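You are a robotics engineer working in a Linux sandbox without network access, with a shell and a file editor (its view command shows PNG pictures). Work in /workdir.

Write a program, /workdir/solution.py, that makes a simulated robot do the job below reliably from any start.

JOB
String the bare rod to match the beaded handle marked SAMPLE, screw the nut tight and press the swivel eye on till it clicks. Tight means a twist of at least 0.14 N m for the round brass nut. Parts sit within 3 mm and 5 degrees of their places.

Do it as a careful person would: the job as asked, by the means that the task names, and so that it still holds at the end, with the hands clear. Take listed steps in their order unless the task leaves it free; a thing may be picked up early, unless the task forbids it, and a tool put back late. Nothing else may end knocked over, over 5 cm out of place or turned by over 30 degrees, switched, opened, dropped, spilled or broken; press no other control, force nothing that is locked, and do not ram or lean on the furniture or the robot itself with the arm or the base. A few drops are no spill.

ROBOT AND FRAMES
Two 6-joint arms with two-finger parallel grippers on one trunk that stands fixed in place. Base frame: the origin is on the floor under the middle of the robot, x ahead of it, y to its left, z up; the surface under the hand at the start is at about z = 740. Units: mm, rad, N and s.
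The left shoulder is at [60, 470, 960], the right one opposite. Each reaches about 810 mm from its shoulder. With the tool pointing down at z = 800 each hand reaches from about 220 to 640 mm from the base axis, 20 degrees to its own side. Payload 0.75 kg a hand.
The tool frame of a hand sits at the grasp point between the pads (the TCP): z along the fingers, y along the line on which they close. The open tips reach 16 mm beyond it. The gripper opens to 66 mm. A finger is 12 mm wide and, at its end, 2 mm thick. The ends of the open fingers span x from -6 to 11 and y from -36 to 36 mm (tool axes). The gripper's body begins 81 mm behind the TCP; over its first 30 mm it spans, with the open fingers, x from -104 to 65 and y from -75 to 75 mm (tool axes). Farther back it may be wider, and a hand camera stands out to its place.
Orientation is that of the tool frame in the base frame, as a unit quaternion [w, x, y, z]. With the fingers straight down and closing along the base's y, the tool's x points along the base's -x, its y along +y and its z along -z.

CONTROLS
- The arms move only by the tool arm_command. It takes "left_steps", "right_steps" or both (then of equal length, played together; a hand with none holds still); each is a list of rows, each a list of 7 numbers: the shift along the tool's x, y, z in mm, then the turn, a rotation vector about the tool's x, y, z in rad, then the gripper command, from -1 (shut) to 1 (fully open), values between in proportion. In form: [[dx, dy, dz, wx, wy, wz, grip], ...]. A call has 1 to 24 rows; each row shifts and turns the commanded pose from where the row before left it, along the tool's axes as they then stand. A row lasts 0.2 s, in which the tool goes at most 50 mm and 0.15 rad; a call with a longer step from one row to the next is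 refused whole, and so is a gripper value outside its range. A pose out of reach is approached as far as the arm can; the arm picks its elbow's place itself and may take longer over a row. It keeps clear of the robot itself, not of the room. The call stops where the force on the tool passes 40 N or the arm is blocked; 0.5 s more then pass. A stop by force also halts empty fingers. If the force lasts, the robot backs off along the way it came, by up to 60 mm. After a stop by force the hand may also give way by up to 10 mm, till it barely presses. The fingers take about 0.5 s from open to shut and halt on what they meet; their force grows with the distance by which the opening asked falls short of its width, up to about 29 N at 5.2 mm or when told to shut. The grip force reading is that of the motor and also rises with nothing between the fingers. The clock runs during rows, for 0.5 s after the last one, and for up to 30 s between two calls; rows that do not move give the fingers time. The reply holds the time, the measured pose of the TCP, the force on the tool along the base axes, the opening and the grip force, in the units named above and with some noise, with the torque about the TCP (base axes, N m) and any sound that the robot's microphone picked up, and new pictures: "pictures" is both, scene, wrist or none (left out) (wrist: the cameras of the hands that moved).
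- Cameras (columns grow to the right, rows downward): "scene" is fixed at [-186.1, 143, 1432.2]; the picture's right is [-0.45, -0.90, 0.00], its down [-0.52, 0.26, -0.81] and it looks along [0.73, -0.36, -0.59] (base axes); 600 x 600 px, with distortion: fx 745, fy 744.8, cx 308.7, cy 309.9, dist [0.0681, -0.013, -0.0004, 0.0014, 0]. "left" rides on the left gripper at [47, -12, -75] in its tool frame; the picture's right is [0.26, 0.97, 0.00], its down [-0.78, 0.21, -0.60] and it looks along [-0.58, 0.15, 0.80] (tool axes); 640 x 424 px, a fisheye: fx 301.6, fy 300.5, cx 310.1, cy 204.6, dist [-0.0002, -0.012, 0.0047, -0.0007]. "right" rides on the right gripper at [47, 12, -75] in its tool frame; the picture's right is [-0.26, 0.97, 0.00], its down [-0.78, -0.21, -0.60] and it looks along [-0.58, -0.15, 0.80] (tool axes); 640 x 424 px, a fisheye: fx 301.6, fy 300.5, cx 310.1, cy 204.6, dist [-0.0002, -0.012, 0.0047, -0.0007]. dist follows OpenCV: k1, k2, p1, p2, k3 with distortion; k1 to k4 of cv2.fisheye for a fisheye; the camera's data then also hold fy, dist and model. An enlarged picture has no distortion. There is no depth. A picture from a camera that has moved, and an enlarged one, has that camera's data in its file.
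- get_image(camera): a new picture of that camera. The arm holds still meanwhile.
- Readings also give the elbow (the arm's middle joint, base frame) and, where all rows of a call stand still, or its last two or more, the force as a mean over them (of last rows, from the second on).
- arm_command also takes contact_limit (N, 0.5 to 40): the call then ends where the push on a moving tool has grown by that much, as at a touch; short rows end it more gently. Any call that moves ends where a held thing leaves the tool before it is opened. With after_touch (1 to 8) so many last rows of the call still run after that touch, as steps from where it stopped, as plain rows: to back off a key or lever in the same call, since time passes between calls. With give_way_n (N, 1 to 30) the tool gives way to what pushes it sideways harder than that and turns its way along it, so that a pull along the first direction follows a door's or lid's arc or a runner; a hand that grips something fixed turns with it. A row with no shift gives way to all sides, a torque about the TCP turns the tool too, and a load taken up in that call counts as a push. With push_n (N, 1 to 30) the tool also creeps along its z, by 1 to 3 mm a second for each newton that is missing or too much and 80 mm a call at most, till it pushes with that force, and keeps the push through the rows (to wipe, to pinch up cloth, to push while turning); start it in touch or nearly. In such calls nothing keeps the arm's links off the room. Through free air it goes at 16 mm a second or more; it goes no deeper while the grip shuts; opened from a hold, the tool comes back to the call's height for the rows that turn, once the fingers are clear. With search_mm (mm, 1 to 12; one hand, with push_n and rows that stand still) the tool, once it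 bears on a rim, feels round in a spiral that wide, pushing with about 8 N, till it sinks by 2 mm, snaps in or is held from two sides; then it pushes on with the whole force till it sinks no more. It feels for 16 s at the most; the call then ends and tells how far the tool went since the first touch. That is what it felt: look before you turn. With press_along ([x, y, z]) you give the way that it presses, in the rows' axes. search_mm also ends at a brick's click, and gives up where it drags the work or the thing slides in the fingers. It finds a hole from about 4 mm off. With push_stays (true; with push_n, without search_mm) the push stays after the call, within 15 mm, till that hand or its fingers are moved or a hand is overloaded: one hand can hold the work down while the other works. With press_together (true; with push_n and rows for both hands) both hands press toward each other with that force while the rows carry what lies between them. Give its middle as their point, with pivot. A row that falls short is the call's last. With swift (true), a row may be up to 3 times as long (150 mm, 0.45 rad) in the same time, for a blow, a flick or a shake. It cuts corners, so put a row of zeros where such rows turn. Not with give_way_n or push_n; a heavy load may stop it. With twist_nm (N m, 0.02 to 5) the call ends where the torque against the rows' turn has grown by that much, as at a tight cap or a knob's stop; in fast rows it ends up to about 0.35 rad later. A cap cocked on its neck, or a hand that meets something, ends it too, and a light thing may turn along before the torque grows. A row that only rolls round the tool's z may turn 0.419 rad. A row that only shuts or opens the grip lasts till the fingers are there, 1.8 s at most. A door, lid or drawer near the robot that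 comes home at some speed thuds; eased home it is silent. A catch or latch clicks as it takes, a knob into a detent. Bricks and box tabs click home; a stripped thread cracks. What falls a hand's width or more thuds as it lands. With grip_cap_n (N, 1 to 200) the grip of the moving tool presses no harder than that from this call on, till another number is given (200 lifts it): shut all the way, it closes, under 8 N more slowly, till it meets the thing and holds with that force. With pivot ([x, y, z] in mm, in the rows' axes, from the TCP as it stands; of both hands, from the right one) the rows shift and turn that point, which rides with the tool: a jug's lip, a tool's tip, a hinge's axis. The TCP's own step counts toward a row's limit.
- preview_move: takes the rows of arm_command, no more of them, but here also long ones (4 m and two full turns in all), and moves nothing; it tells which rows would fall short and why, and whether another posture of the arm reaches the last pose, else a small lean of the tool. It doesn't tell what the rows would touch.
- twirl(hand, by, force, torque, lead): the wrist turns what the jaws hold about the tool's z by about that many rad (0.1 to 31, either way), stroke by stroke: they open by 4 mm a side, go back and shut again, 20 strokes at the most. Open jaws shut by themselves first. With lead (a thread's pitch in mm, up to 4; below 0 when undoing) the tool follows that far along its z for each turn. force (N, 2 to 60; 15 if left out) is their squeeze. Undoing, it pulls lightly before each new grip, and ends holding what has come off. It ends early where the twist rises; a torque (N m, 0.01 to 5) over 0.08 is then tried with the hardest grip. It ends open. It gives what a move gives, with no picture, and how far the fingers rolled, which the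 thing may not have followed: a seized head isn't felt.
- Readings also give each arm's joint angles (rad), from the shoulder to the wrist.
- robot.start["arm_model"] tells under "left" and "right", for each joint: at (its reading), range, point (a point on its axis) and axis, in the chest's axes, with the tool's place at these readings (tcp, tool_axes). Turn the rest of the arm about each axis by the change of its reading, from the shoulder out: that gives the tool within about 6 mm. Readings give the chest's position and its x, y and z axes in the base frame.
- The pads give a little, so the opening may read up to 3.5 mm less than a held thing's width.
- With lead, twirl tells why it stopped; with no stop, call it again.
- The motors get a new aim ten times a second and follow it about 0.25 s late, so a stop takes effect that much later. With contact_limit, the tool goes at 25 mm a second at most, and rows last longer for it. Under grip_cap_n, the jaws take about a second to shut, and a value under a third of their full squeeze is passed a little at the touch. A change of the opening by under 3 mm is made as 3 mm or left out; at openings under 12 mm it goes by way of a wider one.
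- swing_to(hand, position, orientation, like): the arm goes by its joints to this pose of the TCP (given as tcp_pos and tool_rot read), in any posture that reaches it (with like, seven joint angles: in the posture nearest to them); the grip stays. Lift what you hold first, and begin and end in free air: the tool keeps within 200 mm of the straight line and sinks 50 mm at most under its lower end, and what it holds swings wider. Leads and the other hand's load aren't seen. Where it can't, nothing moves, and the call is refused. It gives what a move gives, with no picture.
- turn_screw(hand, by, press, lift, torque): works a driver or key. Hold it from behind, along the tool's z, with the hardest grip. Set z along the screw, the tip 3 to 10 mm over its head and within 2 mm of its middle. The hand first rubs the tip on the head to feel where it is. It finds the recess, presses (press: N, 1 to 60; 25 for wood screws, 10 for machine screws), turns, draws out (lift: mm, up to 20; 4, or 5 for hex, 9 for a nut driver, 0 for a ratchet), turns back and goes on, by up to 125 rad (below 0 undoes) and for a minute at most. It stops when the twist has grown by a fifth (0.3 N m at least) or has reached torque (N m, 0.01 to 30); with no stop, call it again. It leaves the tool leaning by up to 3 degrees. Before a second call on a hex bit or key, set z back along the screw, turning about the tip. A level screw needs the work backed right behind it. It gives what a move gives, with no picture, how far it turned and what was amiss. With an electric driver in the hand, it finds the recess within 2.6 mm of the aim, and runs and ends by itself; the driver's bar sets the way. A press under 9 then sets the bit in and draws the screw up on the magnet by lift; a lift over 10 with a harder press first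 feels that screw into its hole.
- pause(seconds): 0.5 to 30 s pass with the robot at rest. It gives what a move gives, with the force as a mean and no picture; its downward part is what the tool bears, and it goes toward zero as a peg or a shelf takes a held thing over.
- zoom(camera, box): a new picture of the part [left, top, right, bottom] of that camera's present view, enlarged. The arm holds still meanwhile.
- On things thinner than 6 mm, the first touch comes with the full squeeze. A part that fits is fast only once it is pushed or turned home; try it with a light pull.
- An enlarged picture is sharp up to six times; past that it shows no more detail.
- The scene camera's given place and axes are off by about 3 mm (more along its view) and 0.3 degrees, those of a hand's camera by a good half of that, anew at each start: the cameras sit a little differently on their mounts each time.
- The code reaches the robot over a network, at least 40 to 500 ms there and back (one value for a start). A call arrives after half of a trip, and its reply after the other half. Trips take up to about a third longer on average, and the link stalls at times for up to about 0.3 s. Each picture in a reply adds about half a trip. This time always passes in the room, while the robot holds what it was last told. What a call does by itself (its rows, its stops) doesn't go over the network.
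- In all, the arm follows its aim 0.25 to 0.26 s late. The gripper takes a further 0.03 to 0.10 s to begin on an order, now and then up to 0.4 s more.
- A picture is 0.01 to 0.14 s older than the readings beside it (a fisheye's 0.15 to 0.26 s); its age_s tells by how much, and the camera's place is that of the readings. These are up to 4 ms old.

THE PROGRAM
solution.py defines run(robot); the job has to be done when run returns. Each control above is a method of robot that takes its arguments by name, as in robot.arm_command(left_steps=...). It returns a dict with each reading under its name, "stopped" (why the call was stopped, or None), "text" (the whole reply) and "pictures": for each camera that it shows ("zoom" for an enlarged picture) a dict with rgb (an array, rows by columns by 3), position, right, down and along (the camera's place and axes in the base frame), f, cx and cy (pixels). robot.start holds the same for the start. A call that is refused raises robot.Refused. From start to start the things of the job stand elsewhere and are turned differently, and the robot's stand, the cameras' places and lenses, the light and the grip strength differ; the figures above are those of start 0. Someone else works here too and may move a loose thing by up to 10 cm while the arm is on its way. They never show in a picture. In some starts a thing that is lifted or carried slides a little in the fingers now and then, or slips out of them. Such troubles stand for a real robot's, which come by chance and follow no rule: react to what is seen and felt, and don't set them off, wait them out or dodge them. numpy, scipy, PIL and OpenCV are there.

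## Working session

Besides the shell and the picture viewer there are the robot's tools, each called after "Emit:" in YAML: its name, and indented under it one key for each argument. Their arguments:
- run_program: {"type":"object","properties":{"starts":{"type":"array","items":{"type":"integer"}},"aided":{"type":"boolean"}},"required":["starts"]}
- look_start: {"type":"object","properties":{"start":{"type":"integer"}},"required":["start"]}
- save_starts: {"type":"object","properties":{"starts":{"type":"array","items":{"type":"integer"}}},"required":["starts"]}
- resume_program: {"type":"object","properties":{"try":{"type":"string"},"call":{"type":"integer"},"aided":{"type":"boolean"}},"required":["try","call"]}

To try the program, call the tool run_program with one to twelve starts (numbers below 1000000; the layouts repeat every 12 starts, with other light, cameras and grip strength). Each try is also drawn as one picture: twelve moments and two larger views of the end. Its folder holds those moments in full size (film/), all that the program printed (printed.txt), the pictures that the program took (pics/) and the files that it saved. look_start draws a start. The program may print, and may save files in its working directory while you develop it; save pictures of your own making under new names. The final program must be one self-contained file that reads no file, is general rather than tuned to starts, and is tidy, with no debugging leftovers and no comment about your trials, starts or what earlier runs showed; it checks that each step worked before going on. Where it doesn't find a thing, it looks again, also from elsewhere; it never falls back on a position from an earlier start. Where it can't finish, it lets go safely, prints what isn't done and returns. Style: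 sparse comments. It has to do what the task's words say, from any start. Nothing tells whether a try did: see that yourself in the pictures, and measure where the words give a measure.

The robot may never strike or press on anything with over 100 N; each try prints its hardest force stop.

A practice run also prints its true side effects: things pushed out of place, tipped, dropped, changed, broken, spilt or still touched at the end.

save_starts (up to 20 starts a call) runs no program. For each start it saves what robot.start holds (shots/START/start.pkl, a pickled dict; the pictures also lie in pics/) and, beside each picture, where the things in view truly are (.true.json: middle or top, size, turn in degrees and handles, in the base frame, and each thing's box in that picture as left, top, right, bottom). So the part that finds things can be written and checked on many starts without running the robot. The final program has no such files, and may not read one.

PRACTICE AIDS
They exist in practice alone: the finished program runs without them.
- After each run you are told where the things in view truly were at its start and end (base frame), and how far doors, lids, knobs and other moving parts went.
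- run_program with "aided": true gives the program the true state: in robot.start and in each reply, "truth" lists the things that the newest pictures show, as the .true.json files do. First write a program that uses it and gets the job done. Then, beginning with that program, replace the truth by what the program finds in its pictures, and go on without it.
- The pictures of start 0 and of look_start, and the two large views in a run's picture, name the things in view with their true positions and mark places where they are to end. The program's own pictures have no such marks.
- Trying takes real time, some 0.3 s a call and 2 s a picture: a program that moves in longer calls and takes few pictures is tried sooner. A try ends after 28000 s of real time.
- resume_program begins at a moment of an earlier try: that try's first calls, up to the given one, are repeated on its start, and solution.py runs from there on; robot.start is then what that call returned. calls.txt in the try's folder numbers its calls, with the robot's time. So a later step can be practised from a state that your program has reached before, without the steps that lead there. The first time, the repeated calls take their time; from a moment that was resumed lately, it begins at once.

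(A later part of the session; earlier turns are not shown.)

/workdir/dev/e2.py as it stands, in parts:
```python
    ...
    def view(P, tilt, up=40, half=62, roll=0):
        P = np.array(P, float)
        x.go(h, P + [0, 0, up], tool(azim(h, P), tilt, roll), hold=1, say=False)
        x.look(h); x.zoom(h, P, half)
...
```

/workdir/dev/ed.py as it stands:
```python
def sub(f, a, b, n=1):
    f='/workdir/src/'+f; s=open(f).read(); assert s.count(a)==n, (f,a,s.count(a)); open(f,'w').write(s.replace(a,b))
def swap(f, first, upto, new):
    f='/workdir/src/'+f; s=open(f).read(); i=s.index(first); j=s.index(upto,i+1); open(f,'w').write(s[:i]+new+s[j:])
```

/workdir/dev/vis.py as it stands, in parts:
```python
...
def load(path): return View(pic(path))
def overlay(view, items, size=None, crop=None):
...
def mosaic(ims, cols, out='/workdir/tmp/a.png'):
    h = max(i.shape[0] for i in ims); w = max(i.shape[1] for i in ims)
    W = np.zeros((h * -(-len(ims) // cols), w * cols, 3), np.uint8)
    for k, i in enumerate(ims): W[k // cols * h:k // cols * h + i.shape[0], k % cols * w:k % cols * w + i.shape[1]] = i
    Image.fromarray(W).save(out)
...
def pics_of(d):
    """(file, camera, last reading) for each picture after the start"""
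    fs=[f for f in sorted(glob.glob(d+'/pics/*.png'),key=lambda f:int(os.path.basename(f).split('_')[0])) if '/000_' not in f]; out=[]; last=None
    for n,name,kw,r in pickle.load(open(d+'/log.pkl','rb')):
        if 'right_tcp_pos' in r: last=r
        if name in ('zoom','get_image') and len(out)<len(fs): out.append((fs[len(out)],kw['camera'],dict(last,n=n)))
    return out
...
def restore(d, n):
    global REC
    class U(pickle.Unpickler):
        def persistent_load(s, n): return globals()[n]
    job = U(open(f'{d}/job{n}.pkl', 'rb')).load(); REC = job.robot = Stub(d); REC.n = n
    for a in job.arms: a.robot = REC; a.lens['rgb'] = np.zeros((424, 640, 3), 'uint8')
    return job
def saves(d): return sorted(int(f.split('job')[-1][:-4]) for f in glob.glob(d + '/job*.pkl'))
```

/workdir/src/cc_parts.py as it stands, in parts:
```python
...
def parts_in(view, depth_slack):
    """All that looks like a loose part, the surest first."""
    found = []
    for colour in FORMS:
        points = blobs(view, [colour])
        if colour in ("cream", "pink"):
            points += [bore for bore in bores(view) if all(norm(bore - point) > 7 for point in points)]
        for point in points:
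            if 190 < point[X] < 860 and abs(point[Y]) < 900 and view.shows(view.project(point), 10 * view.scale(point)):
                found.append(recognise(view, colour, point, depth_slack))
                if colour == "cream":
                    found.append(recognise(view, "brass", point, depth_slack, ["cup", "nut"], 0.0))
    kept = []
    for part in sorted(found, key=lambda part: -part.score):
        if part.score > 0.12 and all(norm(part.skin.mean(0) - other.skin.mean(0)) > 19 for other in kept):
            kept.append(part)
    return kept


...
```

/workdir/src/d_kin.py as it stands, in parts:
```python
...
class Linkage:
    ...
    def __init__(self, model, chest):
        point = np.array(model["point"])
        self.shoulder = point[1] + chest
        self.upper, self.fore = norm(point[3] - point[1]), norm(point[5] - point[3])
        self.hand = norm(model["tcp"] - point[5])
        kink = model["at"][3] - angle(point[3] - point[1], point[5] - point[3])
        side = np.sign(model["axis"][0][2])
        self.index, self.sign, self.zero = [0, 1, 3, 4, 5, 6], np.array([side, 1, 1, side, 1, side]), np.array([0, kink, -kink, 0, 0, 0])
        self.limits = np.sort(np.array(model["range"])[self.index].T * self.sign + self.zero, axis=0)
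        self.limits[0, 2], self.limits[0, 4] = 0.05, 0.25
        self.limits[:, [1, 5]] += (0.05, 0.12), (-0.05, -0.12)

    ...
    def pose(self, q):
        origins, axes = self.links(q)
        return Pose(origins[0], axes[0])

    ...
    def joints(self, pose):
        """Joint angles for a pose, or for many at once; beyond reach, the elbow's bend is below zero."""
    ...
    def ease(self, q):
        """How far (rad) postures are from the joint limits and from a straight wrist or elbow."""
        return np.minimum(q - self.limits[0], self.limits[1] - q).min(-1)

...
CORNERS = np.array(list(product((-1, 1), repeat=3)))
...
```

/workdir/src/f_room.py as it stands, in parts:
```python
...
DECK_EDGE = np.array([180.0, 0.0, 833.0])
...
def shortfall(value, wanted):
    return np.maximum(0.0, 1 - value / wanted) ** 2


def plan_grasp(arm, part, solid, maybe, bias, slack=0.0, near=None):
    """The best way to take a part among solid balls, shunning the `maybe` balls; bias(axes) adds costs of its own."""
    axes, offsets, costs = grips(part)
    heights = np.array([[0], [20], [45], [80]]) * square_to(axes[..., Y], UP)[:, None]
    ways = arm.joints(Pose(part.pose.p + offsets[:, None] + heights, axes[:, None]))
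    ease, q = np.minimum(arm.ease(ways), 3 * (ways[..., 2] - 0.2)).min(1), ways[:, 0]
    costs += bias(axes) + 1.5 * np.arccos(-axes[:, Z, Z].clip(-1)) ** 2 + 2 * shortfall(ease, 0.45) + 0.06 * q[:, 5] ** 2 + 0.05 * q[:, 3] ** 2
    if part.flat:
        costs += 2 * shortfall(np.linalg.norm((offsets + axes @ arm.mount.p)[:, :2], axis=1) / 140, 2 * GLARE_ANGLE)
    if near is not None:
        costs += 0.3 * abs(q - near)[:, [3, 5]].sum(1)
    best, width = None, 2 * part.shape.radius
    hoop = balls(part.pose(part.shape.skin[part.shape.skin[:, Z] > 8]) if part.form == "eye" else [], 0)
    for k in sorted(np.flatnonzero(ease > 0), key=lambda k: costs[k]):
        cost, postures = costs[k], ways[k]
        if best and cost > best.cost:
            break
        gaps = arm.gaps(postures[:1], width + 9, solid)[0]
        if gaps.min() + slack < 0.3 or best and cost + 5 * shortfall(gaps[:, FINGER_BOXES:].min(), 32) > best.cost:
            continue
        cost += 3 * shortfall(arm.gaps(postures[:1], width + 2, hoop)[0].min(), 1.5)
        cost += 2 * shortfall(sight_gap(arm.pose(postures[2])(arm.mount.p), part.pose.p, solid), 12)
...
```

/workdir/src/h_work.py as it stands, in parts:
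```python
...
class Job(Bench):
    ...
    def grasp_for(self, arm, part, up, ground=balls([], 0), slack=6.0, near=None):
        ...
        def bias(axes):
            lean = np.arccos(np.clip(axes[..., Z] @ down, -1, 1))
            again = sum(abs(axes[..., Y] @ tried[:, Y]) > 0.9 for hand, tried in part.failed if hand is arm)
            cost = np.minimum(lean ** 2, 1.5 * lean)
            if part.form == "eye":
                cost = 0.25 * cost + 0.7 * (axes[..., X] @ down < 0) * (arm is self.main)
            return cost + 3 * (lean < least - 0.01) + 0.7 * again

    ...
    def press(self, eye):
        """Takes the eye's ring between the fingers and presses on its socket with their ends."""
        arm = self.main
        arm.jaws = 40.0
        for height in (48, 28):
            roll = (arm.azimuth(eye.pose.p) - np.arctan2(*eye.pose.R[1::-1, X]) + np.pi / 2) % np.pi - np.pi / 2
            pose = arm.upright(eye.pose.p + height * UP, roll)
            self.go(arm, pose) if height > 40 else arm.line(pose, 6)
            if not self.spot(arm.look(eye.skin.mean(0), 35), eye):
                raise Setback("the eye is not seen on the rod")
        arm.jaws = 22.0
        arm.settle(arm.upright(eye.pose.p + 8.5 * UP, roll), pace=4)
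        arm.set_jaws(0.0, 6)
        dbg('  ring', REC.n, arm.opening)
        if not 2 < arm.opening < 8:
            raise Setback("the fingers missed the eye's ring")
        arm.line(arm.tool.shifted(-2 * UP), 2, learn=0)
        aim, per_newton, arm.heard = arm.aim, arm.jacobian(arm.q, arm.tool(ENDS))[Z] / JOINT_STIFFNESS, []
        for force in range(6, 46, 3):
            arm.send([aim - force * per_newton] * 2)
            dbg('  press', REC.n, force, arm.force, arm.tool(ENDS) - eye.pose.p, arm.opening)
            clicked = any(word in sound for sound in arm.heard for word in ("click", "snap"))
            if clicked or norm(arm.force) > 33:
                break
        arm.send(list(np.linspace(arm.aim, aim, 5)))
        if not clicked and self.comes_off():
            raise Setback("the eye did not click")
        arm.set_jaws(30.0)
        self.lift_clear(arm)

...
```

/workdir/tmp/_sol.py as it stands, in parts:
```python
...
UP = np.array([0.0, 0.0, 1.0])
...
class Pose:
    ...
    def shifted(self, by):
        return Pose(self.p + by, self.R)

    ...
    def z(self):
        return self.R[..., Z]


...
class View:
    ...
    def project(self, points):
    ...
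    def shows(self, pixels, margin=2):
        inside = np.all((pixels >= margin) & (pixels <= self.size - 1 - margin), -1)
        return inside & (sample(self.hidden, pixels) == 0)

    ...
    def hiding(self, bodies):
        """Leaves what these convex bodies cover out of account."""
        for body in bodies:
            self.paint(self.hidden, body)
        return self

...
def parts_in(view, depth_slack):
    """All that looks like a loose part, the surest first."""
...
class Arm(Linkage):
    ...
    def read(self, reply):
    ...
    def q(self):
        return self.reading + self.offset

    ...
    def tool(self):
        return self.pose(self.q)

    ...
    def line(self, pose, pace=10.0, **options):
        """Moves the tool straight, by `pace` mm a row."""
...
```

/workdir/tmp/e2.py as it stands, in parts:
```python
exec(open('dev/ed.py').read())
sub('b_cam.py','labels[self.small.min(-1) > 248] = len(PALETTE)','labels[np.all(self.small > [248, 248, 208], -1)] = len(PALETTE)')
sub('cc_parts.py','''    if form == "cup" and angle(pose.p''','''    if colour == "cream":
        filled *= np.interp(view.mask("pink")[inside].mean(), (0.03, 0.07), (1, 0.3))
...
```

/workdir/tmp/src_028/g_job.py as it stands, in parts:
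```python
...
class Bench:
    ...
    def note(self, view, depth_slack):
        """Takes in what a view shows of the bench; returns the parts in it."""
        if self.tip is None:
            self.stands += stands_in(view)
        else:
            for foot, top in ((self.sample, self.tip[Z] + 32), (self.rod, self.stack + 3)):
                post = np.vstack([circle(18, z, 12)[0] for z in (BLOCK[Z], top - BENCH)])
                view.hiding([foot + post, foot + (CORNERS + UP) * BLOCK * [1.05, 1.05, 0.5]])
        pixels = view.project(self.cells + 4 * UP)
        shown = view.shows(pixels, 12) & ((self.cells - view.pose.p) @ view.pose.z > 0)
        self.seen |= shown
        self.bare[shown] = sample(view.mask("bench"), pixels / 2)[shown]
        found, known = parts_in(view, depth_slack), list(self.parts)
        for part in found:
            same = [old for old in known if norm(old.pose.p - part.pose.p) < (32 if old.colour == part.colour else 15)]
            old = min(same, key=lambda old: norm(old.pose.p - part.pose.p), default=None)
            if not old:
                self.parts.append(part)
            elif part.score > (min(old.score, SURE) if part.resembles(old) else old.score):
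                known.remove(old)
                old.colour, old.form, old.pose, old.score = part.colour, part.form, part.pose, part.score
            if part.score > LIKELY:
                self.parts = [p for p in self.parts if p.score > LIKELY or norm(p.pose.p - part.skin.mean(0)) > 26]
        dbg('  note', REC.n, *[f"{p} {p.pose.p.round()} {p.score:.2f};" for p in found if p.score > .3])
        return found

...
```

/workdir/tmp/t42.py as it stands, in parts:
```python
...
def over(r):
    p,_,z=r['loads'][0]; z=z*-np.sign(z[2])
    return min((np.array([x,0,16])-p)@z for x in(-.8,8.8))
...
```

```bash
cd /workdir && python3 - <<'EOF'
exec(open('dev/ed.py').read())
sub('h_work.py','eye.pose.p + 8.5 * UP','eye.pose.p + 9.7 * UP')
sub('h_work.py','''ring")
        arm.line(arm.tool.shifted(-2 * UP), 2, learn=0)''','''ring")
        arm.line(arm.tool.shifted(-3.2 * UP), 2, learn=0)''')
EOF
for s in 24 29; do grep -h "fetch black\|inspect.*black\|SETB" runs/030_start$s/trace.txt | cut -c1-130; done; grep -h -B7 -A12 "SETBACK 531" runs/030_start24/trace.txt | grep -v calib| cut -c1-130;  grep -h "fetch cream\|inspect.*cream\|SETB" runs/030_start20/trace.txt | cut -c1-130
```

```text
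== fetch black bead [ 257.17 -235.52  749.69] 0.61 call 115 t 243.9
  inspect 117 black bead 0.02 [ 256.41 -235.58  750.97] [-0.76 -0.06  1.28] 45.73
SETBACK 117 the black bead is not where it was
== fetch black bead [255.84 -87.8  750.65] 0.63 call 120 t 253.7
  inspect 122 black bead 0.02 [257.98 -87.14 749.44] [ 2.14  0.66 -1.21] 44.09
SETBACK 122 the black bead is not where it was
== fetch black bead [ 540.07 -630.2   754.93] 0.78 call 125 t 262.4
  inspect 128 black bead 0.82 [ 543.22 -637.47  747.34] [ 3.15 -7.28 -7.58] 1.88
  inspect 130 black bead 0.75 [ 542.74 -637.39  749.07] [-0.48 -0.24  1.49] 1.14
  inspect 132 black bead 0.83 [ 542.33 -636.83  750.12] [-0.5   0.33  1.06] 0.31
SETBACK 187 the red bead is not where it was
== fetch black bead [ 256.52 -379.1   750.68] 0.61 call 297 t 600.1
  inspect 299 black bead 0.02 [ 255.38 -378.61  749.76] [-1.14  0.49 -0.92] 46.02
SETBACK 299 the black bead is not where it was
== fetch black bead [ 257.44 -234.95  749.36] 0.63 call 302 t 609.0
  inspect 304 black bead 0.02 [ 257.2  -234.6   750.92] [-0.24  0.35  1.56] 46.59
SETBACK 304 the black bead is not where it was
== fetch black bead [ 253.54 -286.1   753.4 ] 0.58 call 307 t 617.1
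  inspect 309 black bead 0.02 [ 254.01 -286.82  754.18] [ 0.47 -0.72  0.79] 45.18
SETBACK 309 the black bead is not where it was
== fetch black bead [ 638.5  -211.72  742.74] 0.84 call 312 t 624.6
  inspect 314 black bead 0.64 [ 637.74 -212.74  747.73] [-0.77 -1.02  5.  ] 1.4
  inspect 316 black bead 0.69 [ 638.02 -212.78  747.92] [ 0.37  0.26 -0.61] 1.29
  inspect 318 black bead 0.75 [ 637.47 -213.39  749.13] [-0.54 -0.51  0.79] 0.88
SETBACK 531 there is no room to take the brass eye
== fetch black bead [ 586.5  -608.8   753.84] 0.77 call 113 t 273.1
  inspect 115 black bead 0.65 [ 576.86 -606.33  750.65] [-9.64  2.47 -3.19] 41.16
  inspect 117 black bead 0.66 [ 576.31 -606.22  752.24] [-0.44 -0.03  0.33] 41.21
  inspect 119 black bead 0.69 [ 575.66 -606.01  753.84] [-0.7   0.12  1.32] 39.66
== fetch black bead [ 269.42 -420.78  749.77] 0.57 call 220 t 438.6
  inspect 222 black bead 0.0 [ 270.13 -420.24  749.88] [0.71 0.54 0.11] 42.49
SETBACK 222 the black bead is not where it was
== fetch black bead [ 269.46 -264.04  749.22] 0.58 call 225 t 448.1
  inspect 227 black bead 0.0 [ 269.95 -264.52  748.79] [ 0.49 -0.49 -0.43] 41.37
SETBACK 227 the black bead is not where it was
== fetch black bead [ 272.09 -298.41  746.96] 0.57 call 230 t 456.8
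  inspect 232 black bead 0.0 [ 272.75 -300.52  747.34] [ 0.66 -2.11  0.38] 43.98
SETBACK 232 the black bead is not where it was
== fetch black bead [ 269.34 -230.58  749.22] 0.57 call 235 t 466.5
  inspect 237 black bead 0.0 [ 269.64 -231.01  749.46] [ 0.3  -0.43  0.23] 40.67
SETBACK 237 the black bead is not where it was
== fetch black bead [ 690.57 -194.33  754.86] 0.75 call 240 t 474.6
  inspect 242 black bead 0.69 [ 694.09 -199.9   747.05] [ 3.52 -5.57 -7.81] 1.11
  inspect 244 black bead 0.69 [ 693.75 -200.04  747.81] [-0.29 -0.1  -0.07] 0.54
  inspect 246 black bead 0.81 [ 693.14 -200.77  749.25] [-0.62 -0.77  1.03] 0.51
== fetch brass eye [572.25  70.64 751.48] 0.74 call 527 t 964.3
  grasp right 5.27 32.1 [0.82 1.41 0.54 0.   0.32 0.3 ] lean 0.86 0.0
  grasp left 5.34 25.1 [-0.75  1.41  0.35  0.31  1.14 -1.72] lean 0.38 0.0
  note 531 brass eye [574.  69. 748.] 0.85;
  inspect 531 brass eye 0.85 [573.74  68.84 747.75] [ 1.49 -1.81 -3.73] 102.83
  grasp right
SETBACK 531 there is no room to take the brass eye
== fetch brass eye [573.79  68.95 747.95] 0.85 call 532 t 979.9
  grasp right
  grasp left 6.17 25.1 [-0.75  1.36  0.48  0.3   1.02  1.51] lean 0.39 0.0
  stand 537 0.73 [  0.28 -24.27  18.98] [-0.05 -0.03  0.02]
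  note 539 brass eye [563.  69. 747.] 0.70;
  inspect 539 brass eye 0.7 [562.96  68.63 747.45] [-10.83  -0.31  -0.5 ] 102.51
  grasp left 5.27 25.1 [-0.8   1.4   0.41  0.41  1.14  1.31] lean 0.43 0.0
  inspect 541 brass eye 0.75 [562.41  68.71 749.47] [-0.44  0.25  0.58] 102.09
  grasp left 5.15 25.1 [-0.8   1.39  0.42  0.41  1.13  1.31] lean 0.43 0.0
SETBACK 88 the brass cup did not go onto the rod
== fetch cream spacer [ 703.43 -303.35  744.56] 0.73 call 133 t 295.5
  inspect 136 cream spacer 0.76 [ 705.62 -304.47  744.66] [ 2.19 -1.12  0.1 ] 0.59
  inspect 138 cream spacer 0.8 [ 705.65 -304.41  744.67] [0.17 0.03 0.19] 0.44
  inspect 140 cream spacer 0.87 [ 704.56 -304.52  743.08] [-0.94 -0.06 -1.46] 0.24
== fetch cream spacer [551.85  16.93 745.3 ] 0.63 call 325 t 616.8
  inspect 329 cream spacer 0.05 [553.35  16.07 741.27] [ 1.5  -0.86 -4.03] 12.04
SETBACK 329 the cream spacer is not where it was
== fetch cream spacer [551.78  16.94 745.33] 0.64 call 359 t 664.7
  inspect 362 cream spacer 0.04 [553.59  16.52 741.96] [ 1.8  -0.42 -3.38] 9.61
SETBACK 362 the cream spacer is not where it was
== fetch cream spacer [527.29  32.71 752.87] 0.59 call 367 t 738.7
  inspect 369 cream spacer 0.66 [528.2   31.43 751.56] [ 0.91 -1.28 -1.31] 0.4
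  inspect 371 cream spacer 0.76 [528.7   32.14 751.73] [0.45 0.71 0.26] 0.08
  inspect 373 cream spacer 0.84 [528.49  32.21 751.56] [-0.13  0.07 -0.18] 0.23
SETBACK 394 the cream spacer did not go onto the rod
SETBACK 587 the brass eye did not go onto the rod
SETBACK 600 the brass eye did not go onto the rod
```

```bash
cd /workdir && python3 - <<'EOF'
exec(open('dev/ed.py').read())
sub('d_kin.py','(0.05, 0.12), (-0.05, -0.12)','(0.03, 0.12), (-0.03, -0.12)')
sub('f_room.py','''    ease, q = np.minimum(arm.ease(ways), 3 * (ways[..., 2] - 0.2)).min(1), ways[:, 0]
    costs += bias(axes) + 1.5 * np.arccos(-axes[:, Z, Z].clip(-1)) ** 2 + 2 * shortfall(ease, 0.45) + 0.06 * q[:, 5] ** 2 + 0.05 * q[:, 3] ** 2
''','''    ease, q = np.minimum(arm.ease(ways), 3 * (ways[..., 2] - 0.26)).min(1), ways[:, 0]
    costs += bias(axes) + 1.5 * np.arccos(-axes[:, Z, Z].clip(-1)) ** 2 + 0.06 * q[:, 5] ** 2 + 0.05 * q[:, 3] ** 2
    costs += 2 * shortfall(ease, 0.42) + 1.5 * shortfall(ease, 0.06)
''')
EOF
grep -n "note.*black bead \[ *2[56]" runs/030_start24/trace.txt runs/030_start29/trace.txt | cut -c1-60 | head -12
cat > tmp/t43.py <<'EOF'
exec(open('dev/vis.py').read())
ims=[]
for d in ('runs/030_start24','runs/030_start29'):
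    n=[int(l.split()[1]) for l in open(d+'/trace.txt') if l.startswith('  note') and ('black bead [ 25' in l or 'black bead [ 26' in l)][0]
    v=load({r['n']:f for f,c,r in pics_of(d)}[n]); v.hiding(DECK_EDGE + (CORNERS - [1, -1, 1]) * [40, 100, 40] + [0, side, 0] for side in range(-600, 600, 200))
    ps=[p for p in parts_in(v,3) if p.score>.3]; print(n,v.pose.p,[f'{p} {p.score:.2f}' for p in ps])
    v.rgb=v.rgb.copy(); v.rgb[...,0]=np.where(v.hidden,v.rgb[...,0]//2+60,v.rgb[...,0])
    ims.append(overlay(v,[(p.shape,p.pose) for p in ps],700))
mosaic(ims,2)
EOF
python3 tmp/t43.py
```

```text
runs/030_start24/trace.txt:3:  note 7 brown bead [ 461. -410
runs/030_start24/trace.txt:4:  note 8 brown bead [ 461. -410
runs/030_start24/trace.txt:5:  note 9 red bead [ 609. -473. 
runs/030_start24/trace.txt:6:  note 10 yellow bead [ 487. -1
runs/030_start24/trace.txt:8:  note 12 red bead [ 609. -472.
runs/030_start24/trace.txt:9:  note 13 red bead [ 610. -474.
runs/030_start24/trace.txt:10:  note 14 yellow bead [ 487. -
runs/030_start24/trace.txt:244:  note 221 brown bead [ 459. 
runs/030_start24/trace.txt:245:  note 222 brown bead [ 461. 
runs/030_start24/trace.txt:246:  note 223 yellow bead [ 486.
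runs/030_start24/trace.txt:247:  note 224 yellow bead [ 487.
runs/030_start24/trace.txt:249:  note 226 brown bead [ 461. 
7 [-215.2  257.8 1240.1] ['brown bead 0.90', 'red bead 0.88', 'brown bead 0.86', 'teal spacer 0.84', 'pink spacer 0.79', 'brass cup 0.77', 'black bead 0.77', 'black bead 0.58', 'black bead 0.56', 'black bead 0.52', 'brass nut 0.50', 'yellow bead 0.42', 'cream spacer 0.41']
7 [-500.4  422.3 1450.9] ['red bead 0.84', 'brass cup 0.77', 'black bead 0.57', 'black bead 0.53', 'black bead 0.48']
```

View /workdir/tmp/a.png

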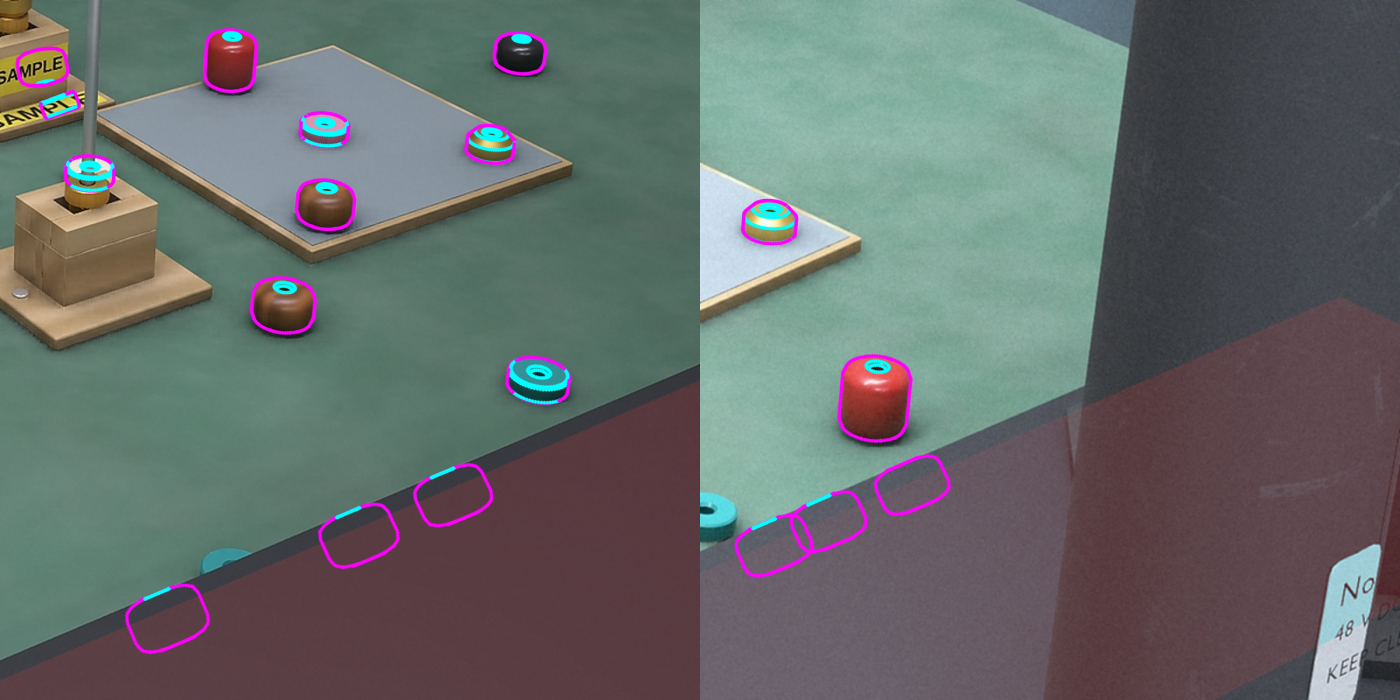

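```bash
cd /workdir && python3 - <<'EOF'
exec(open('dev/ed.py').read())
sub('g_job.py','* [40, 100, 40] + [0, side, 0] for side','* [40, 100, 40] + [6, side, 6] for side')
sub('cc_parts.py','''    kept = []
    for part in sorted''','''    for part in found:
        part.score *= 1.0 if view.shows(view.project(part.pose.p)) else 0.65
    kept = []
    for part in sorted''')
EOF
cat > tmp/t44.py <<'EOF'
exec(open('dev/vis.py').read())
for s in map(int,sys.argv[1:]):
    d=f'runs/028_start{s}'; job=restore(d,saves(d)[0]); out=[]
    for p in job.parts:
        if p.score<.6 or p.colour in('pink','yellow') or p.pose.p[X]>760: continue
        up=1 if p.form=='eye' else int(np.sign(p.pose.z[Z])) if p.form=='cup' else 0
        g=[job.grasp_for(a,p,up) for a in (job.main,job.helper)]
        c=[x.cost if x else 99 for x in g]
        if min(c)>3.2: k=int(np.argmin(c)); out.append(f"{p}{p.pose.p[:2].round()} {c[0]:.1f}/{c[1]:.1f} {(job.main,job.helper)[k].joints(g[k].over(p))[1:3] if g[k] else ''}")
    print('L',s%12,'; '.join(out),flush=True)
EOF
(OMP_NUM_THREADS=1 python3 tmp/t44.py 12 13 14 15 16 17 > tmp/o1.txt 2>&1 &  OMP_NUM_THREADS=1 python3 tmp/t44.py 18 19 20 21 22 23 > tmp/o2.txt 2>&1; wait); cat tmp/o1.txt tmp/o2.txt
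```

```text
L 0 
L 1 
L 2 teal spacer[559. -36.] 3.4/9.2 [1.29 0.81]; cream spacer[607. -14.] 4.2/4.7 [1.33 0.68]
L 3 brown bead[ 674. -152.] 5.3/99.0 [1.32 0.64]
L 4 teal spacer[592. -53.] 4.1/99.0 [1.26 0.76]
L 5 
L 6 
L 7 
L 8 brass cup[ 606. -240.] 99.0/99.0 ; teal spacer[579. -40.] 3.2/5.3 [1.32 0.72]
L 9 
L 10 brass eye[ 648. -108.] 4.8/99.0 [1.38 0.48]
L 11 brass eye[ 639. -229.] 3.4/99.0 [1.23 0.72]
```

```bash
cd /workdir && python3 - <<'EOF'
exec(open('dev/ed.py').read())
sub('f_room.py','np.flatnonzero(ease > 0)','np.flatnonzero(ease > -0.025)')
EOF
./mk.sh && python3 -c "import solution" && cp -r src tmp/src_031
```

```text
(no output)
```

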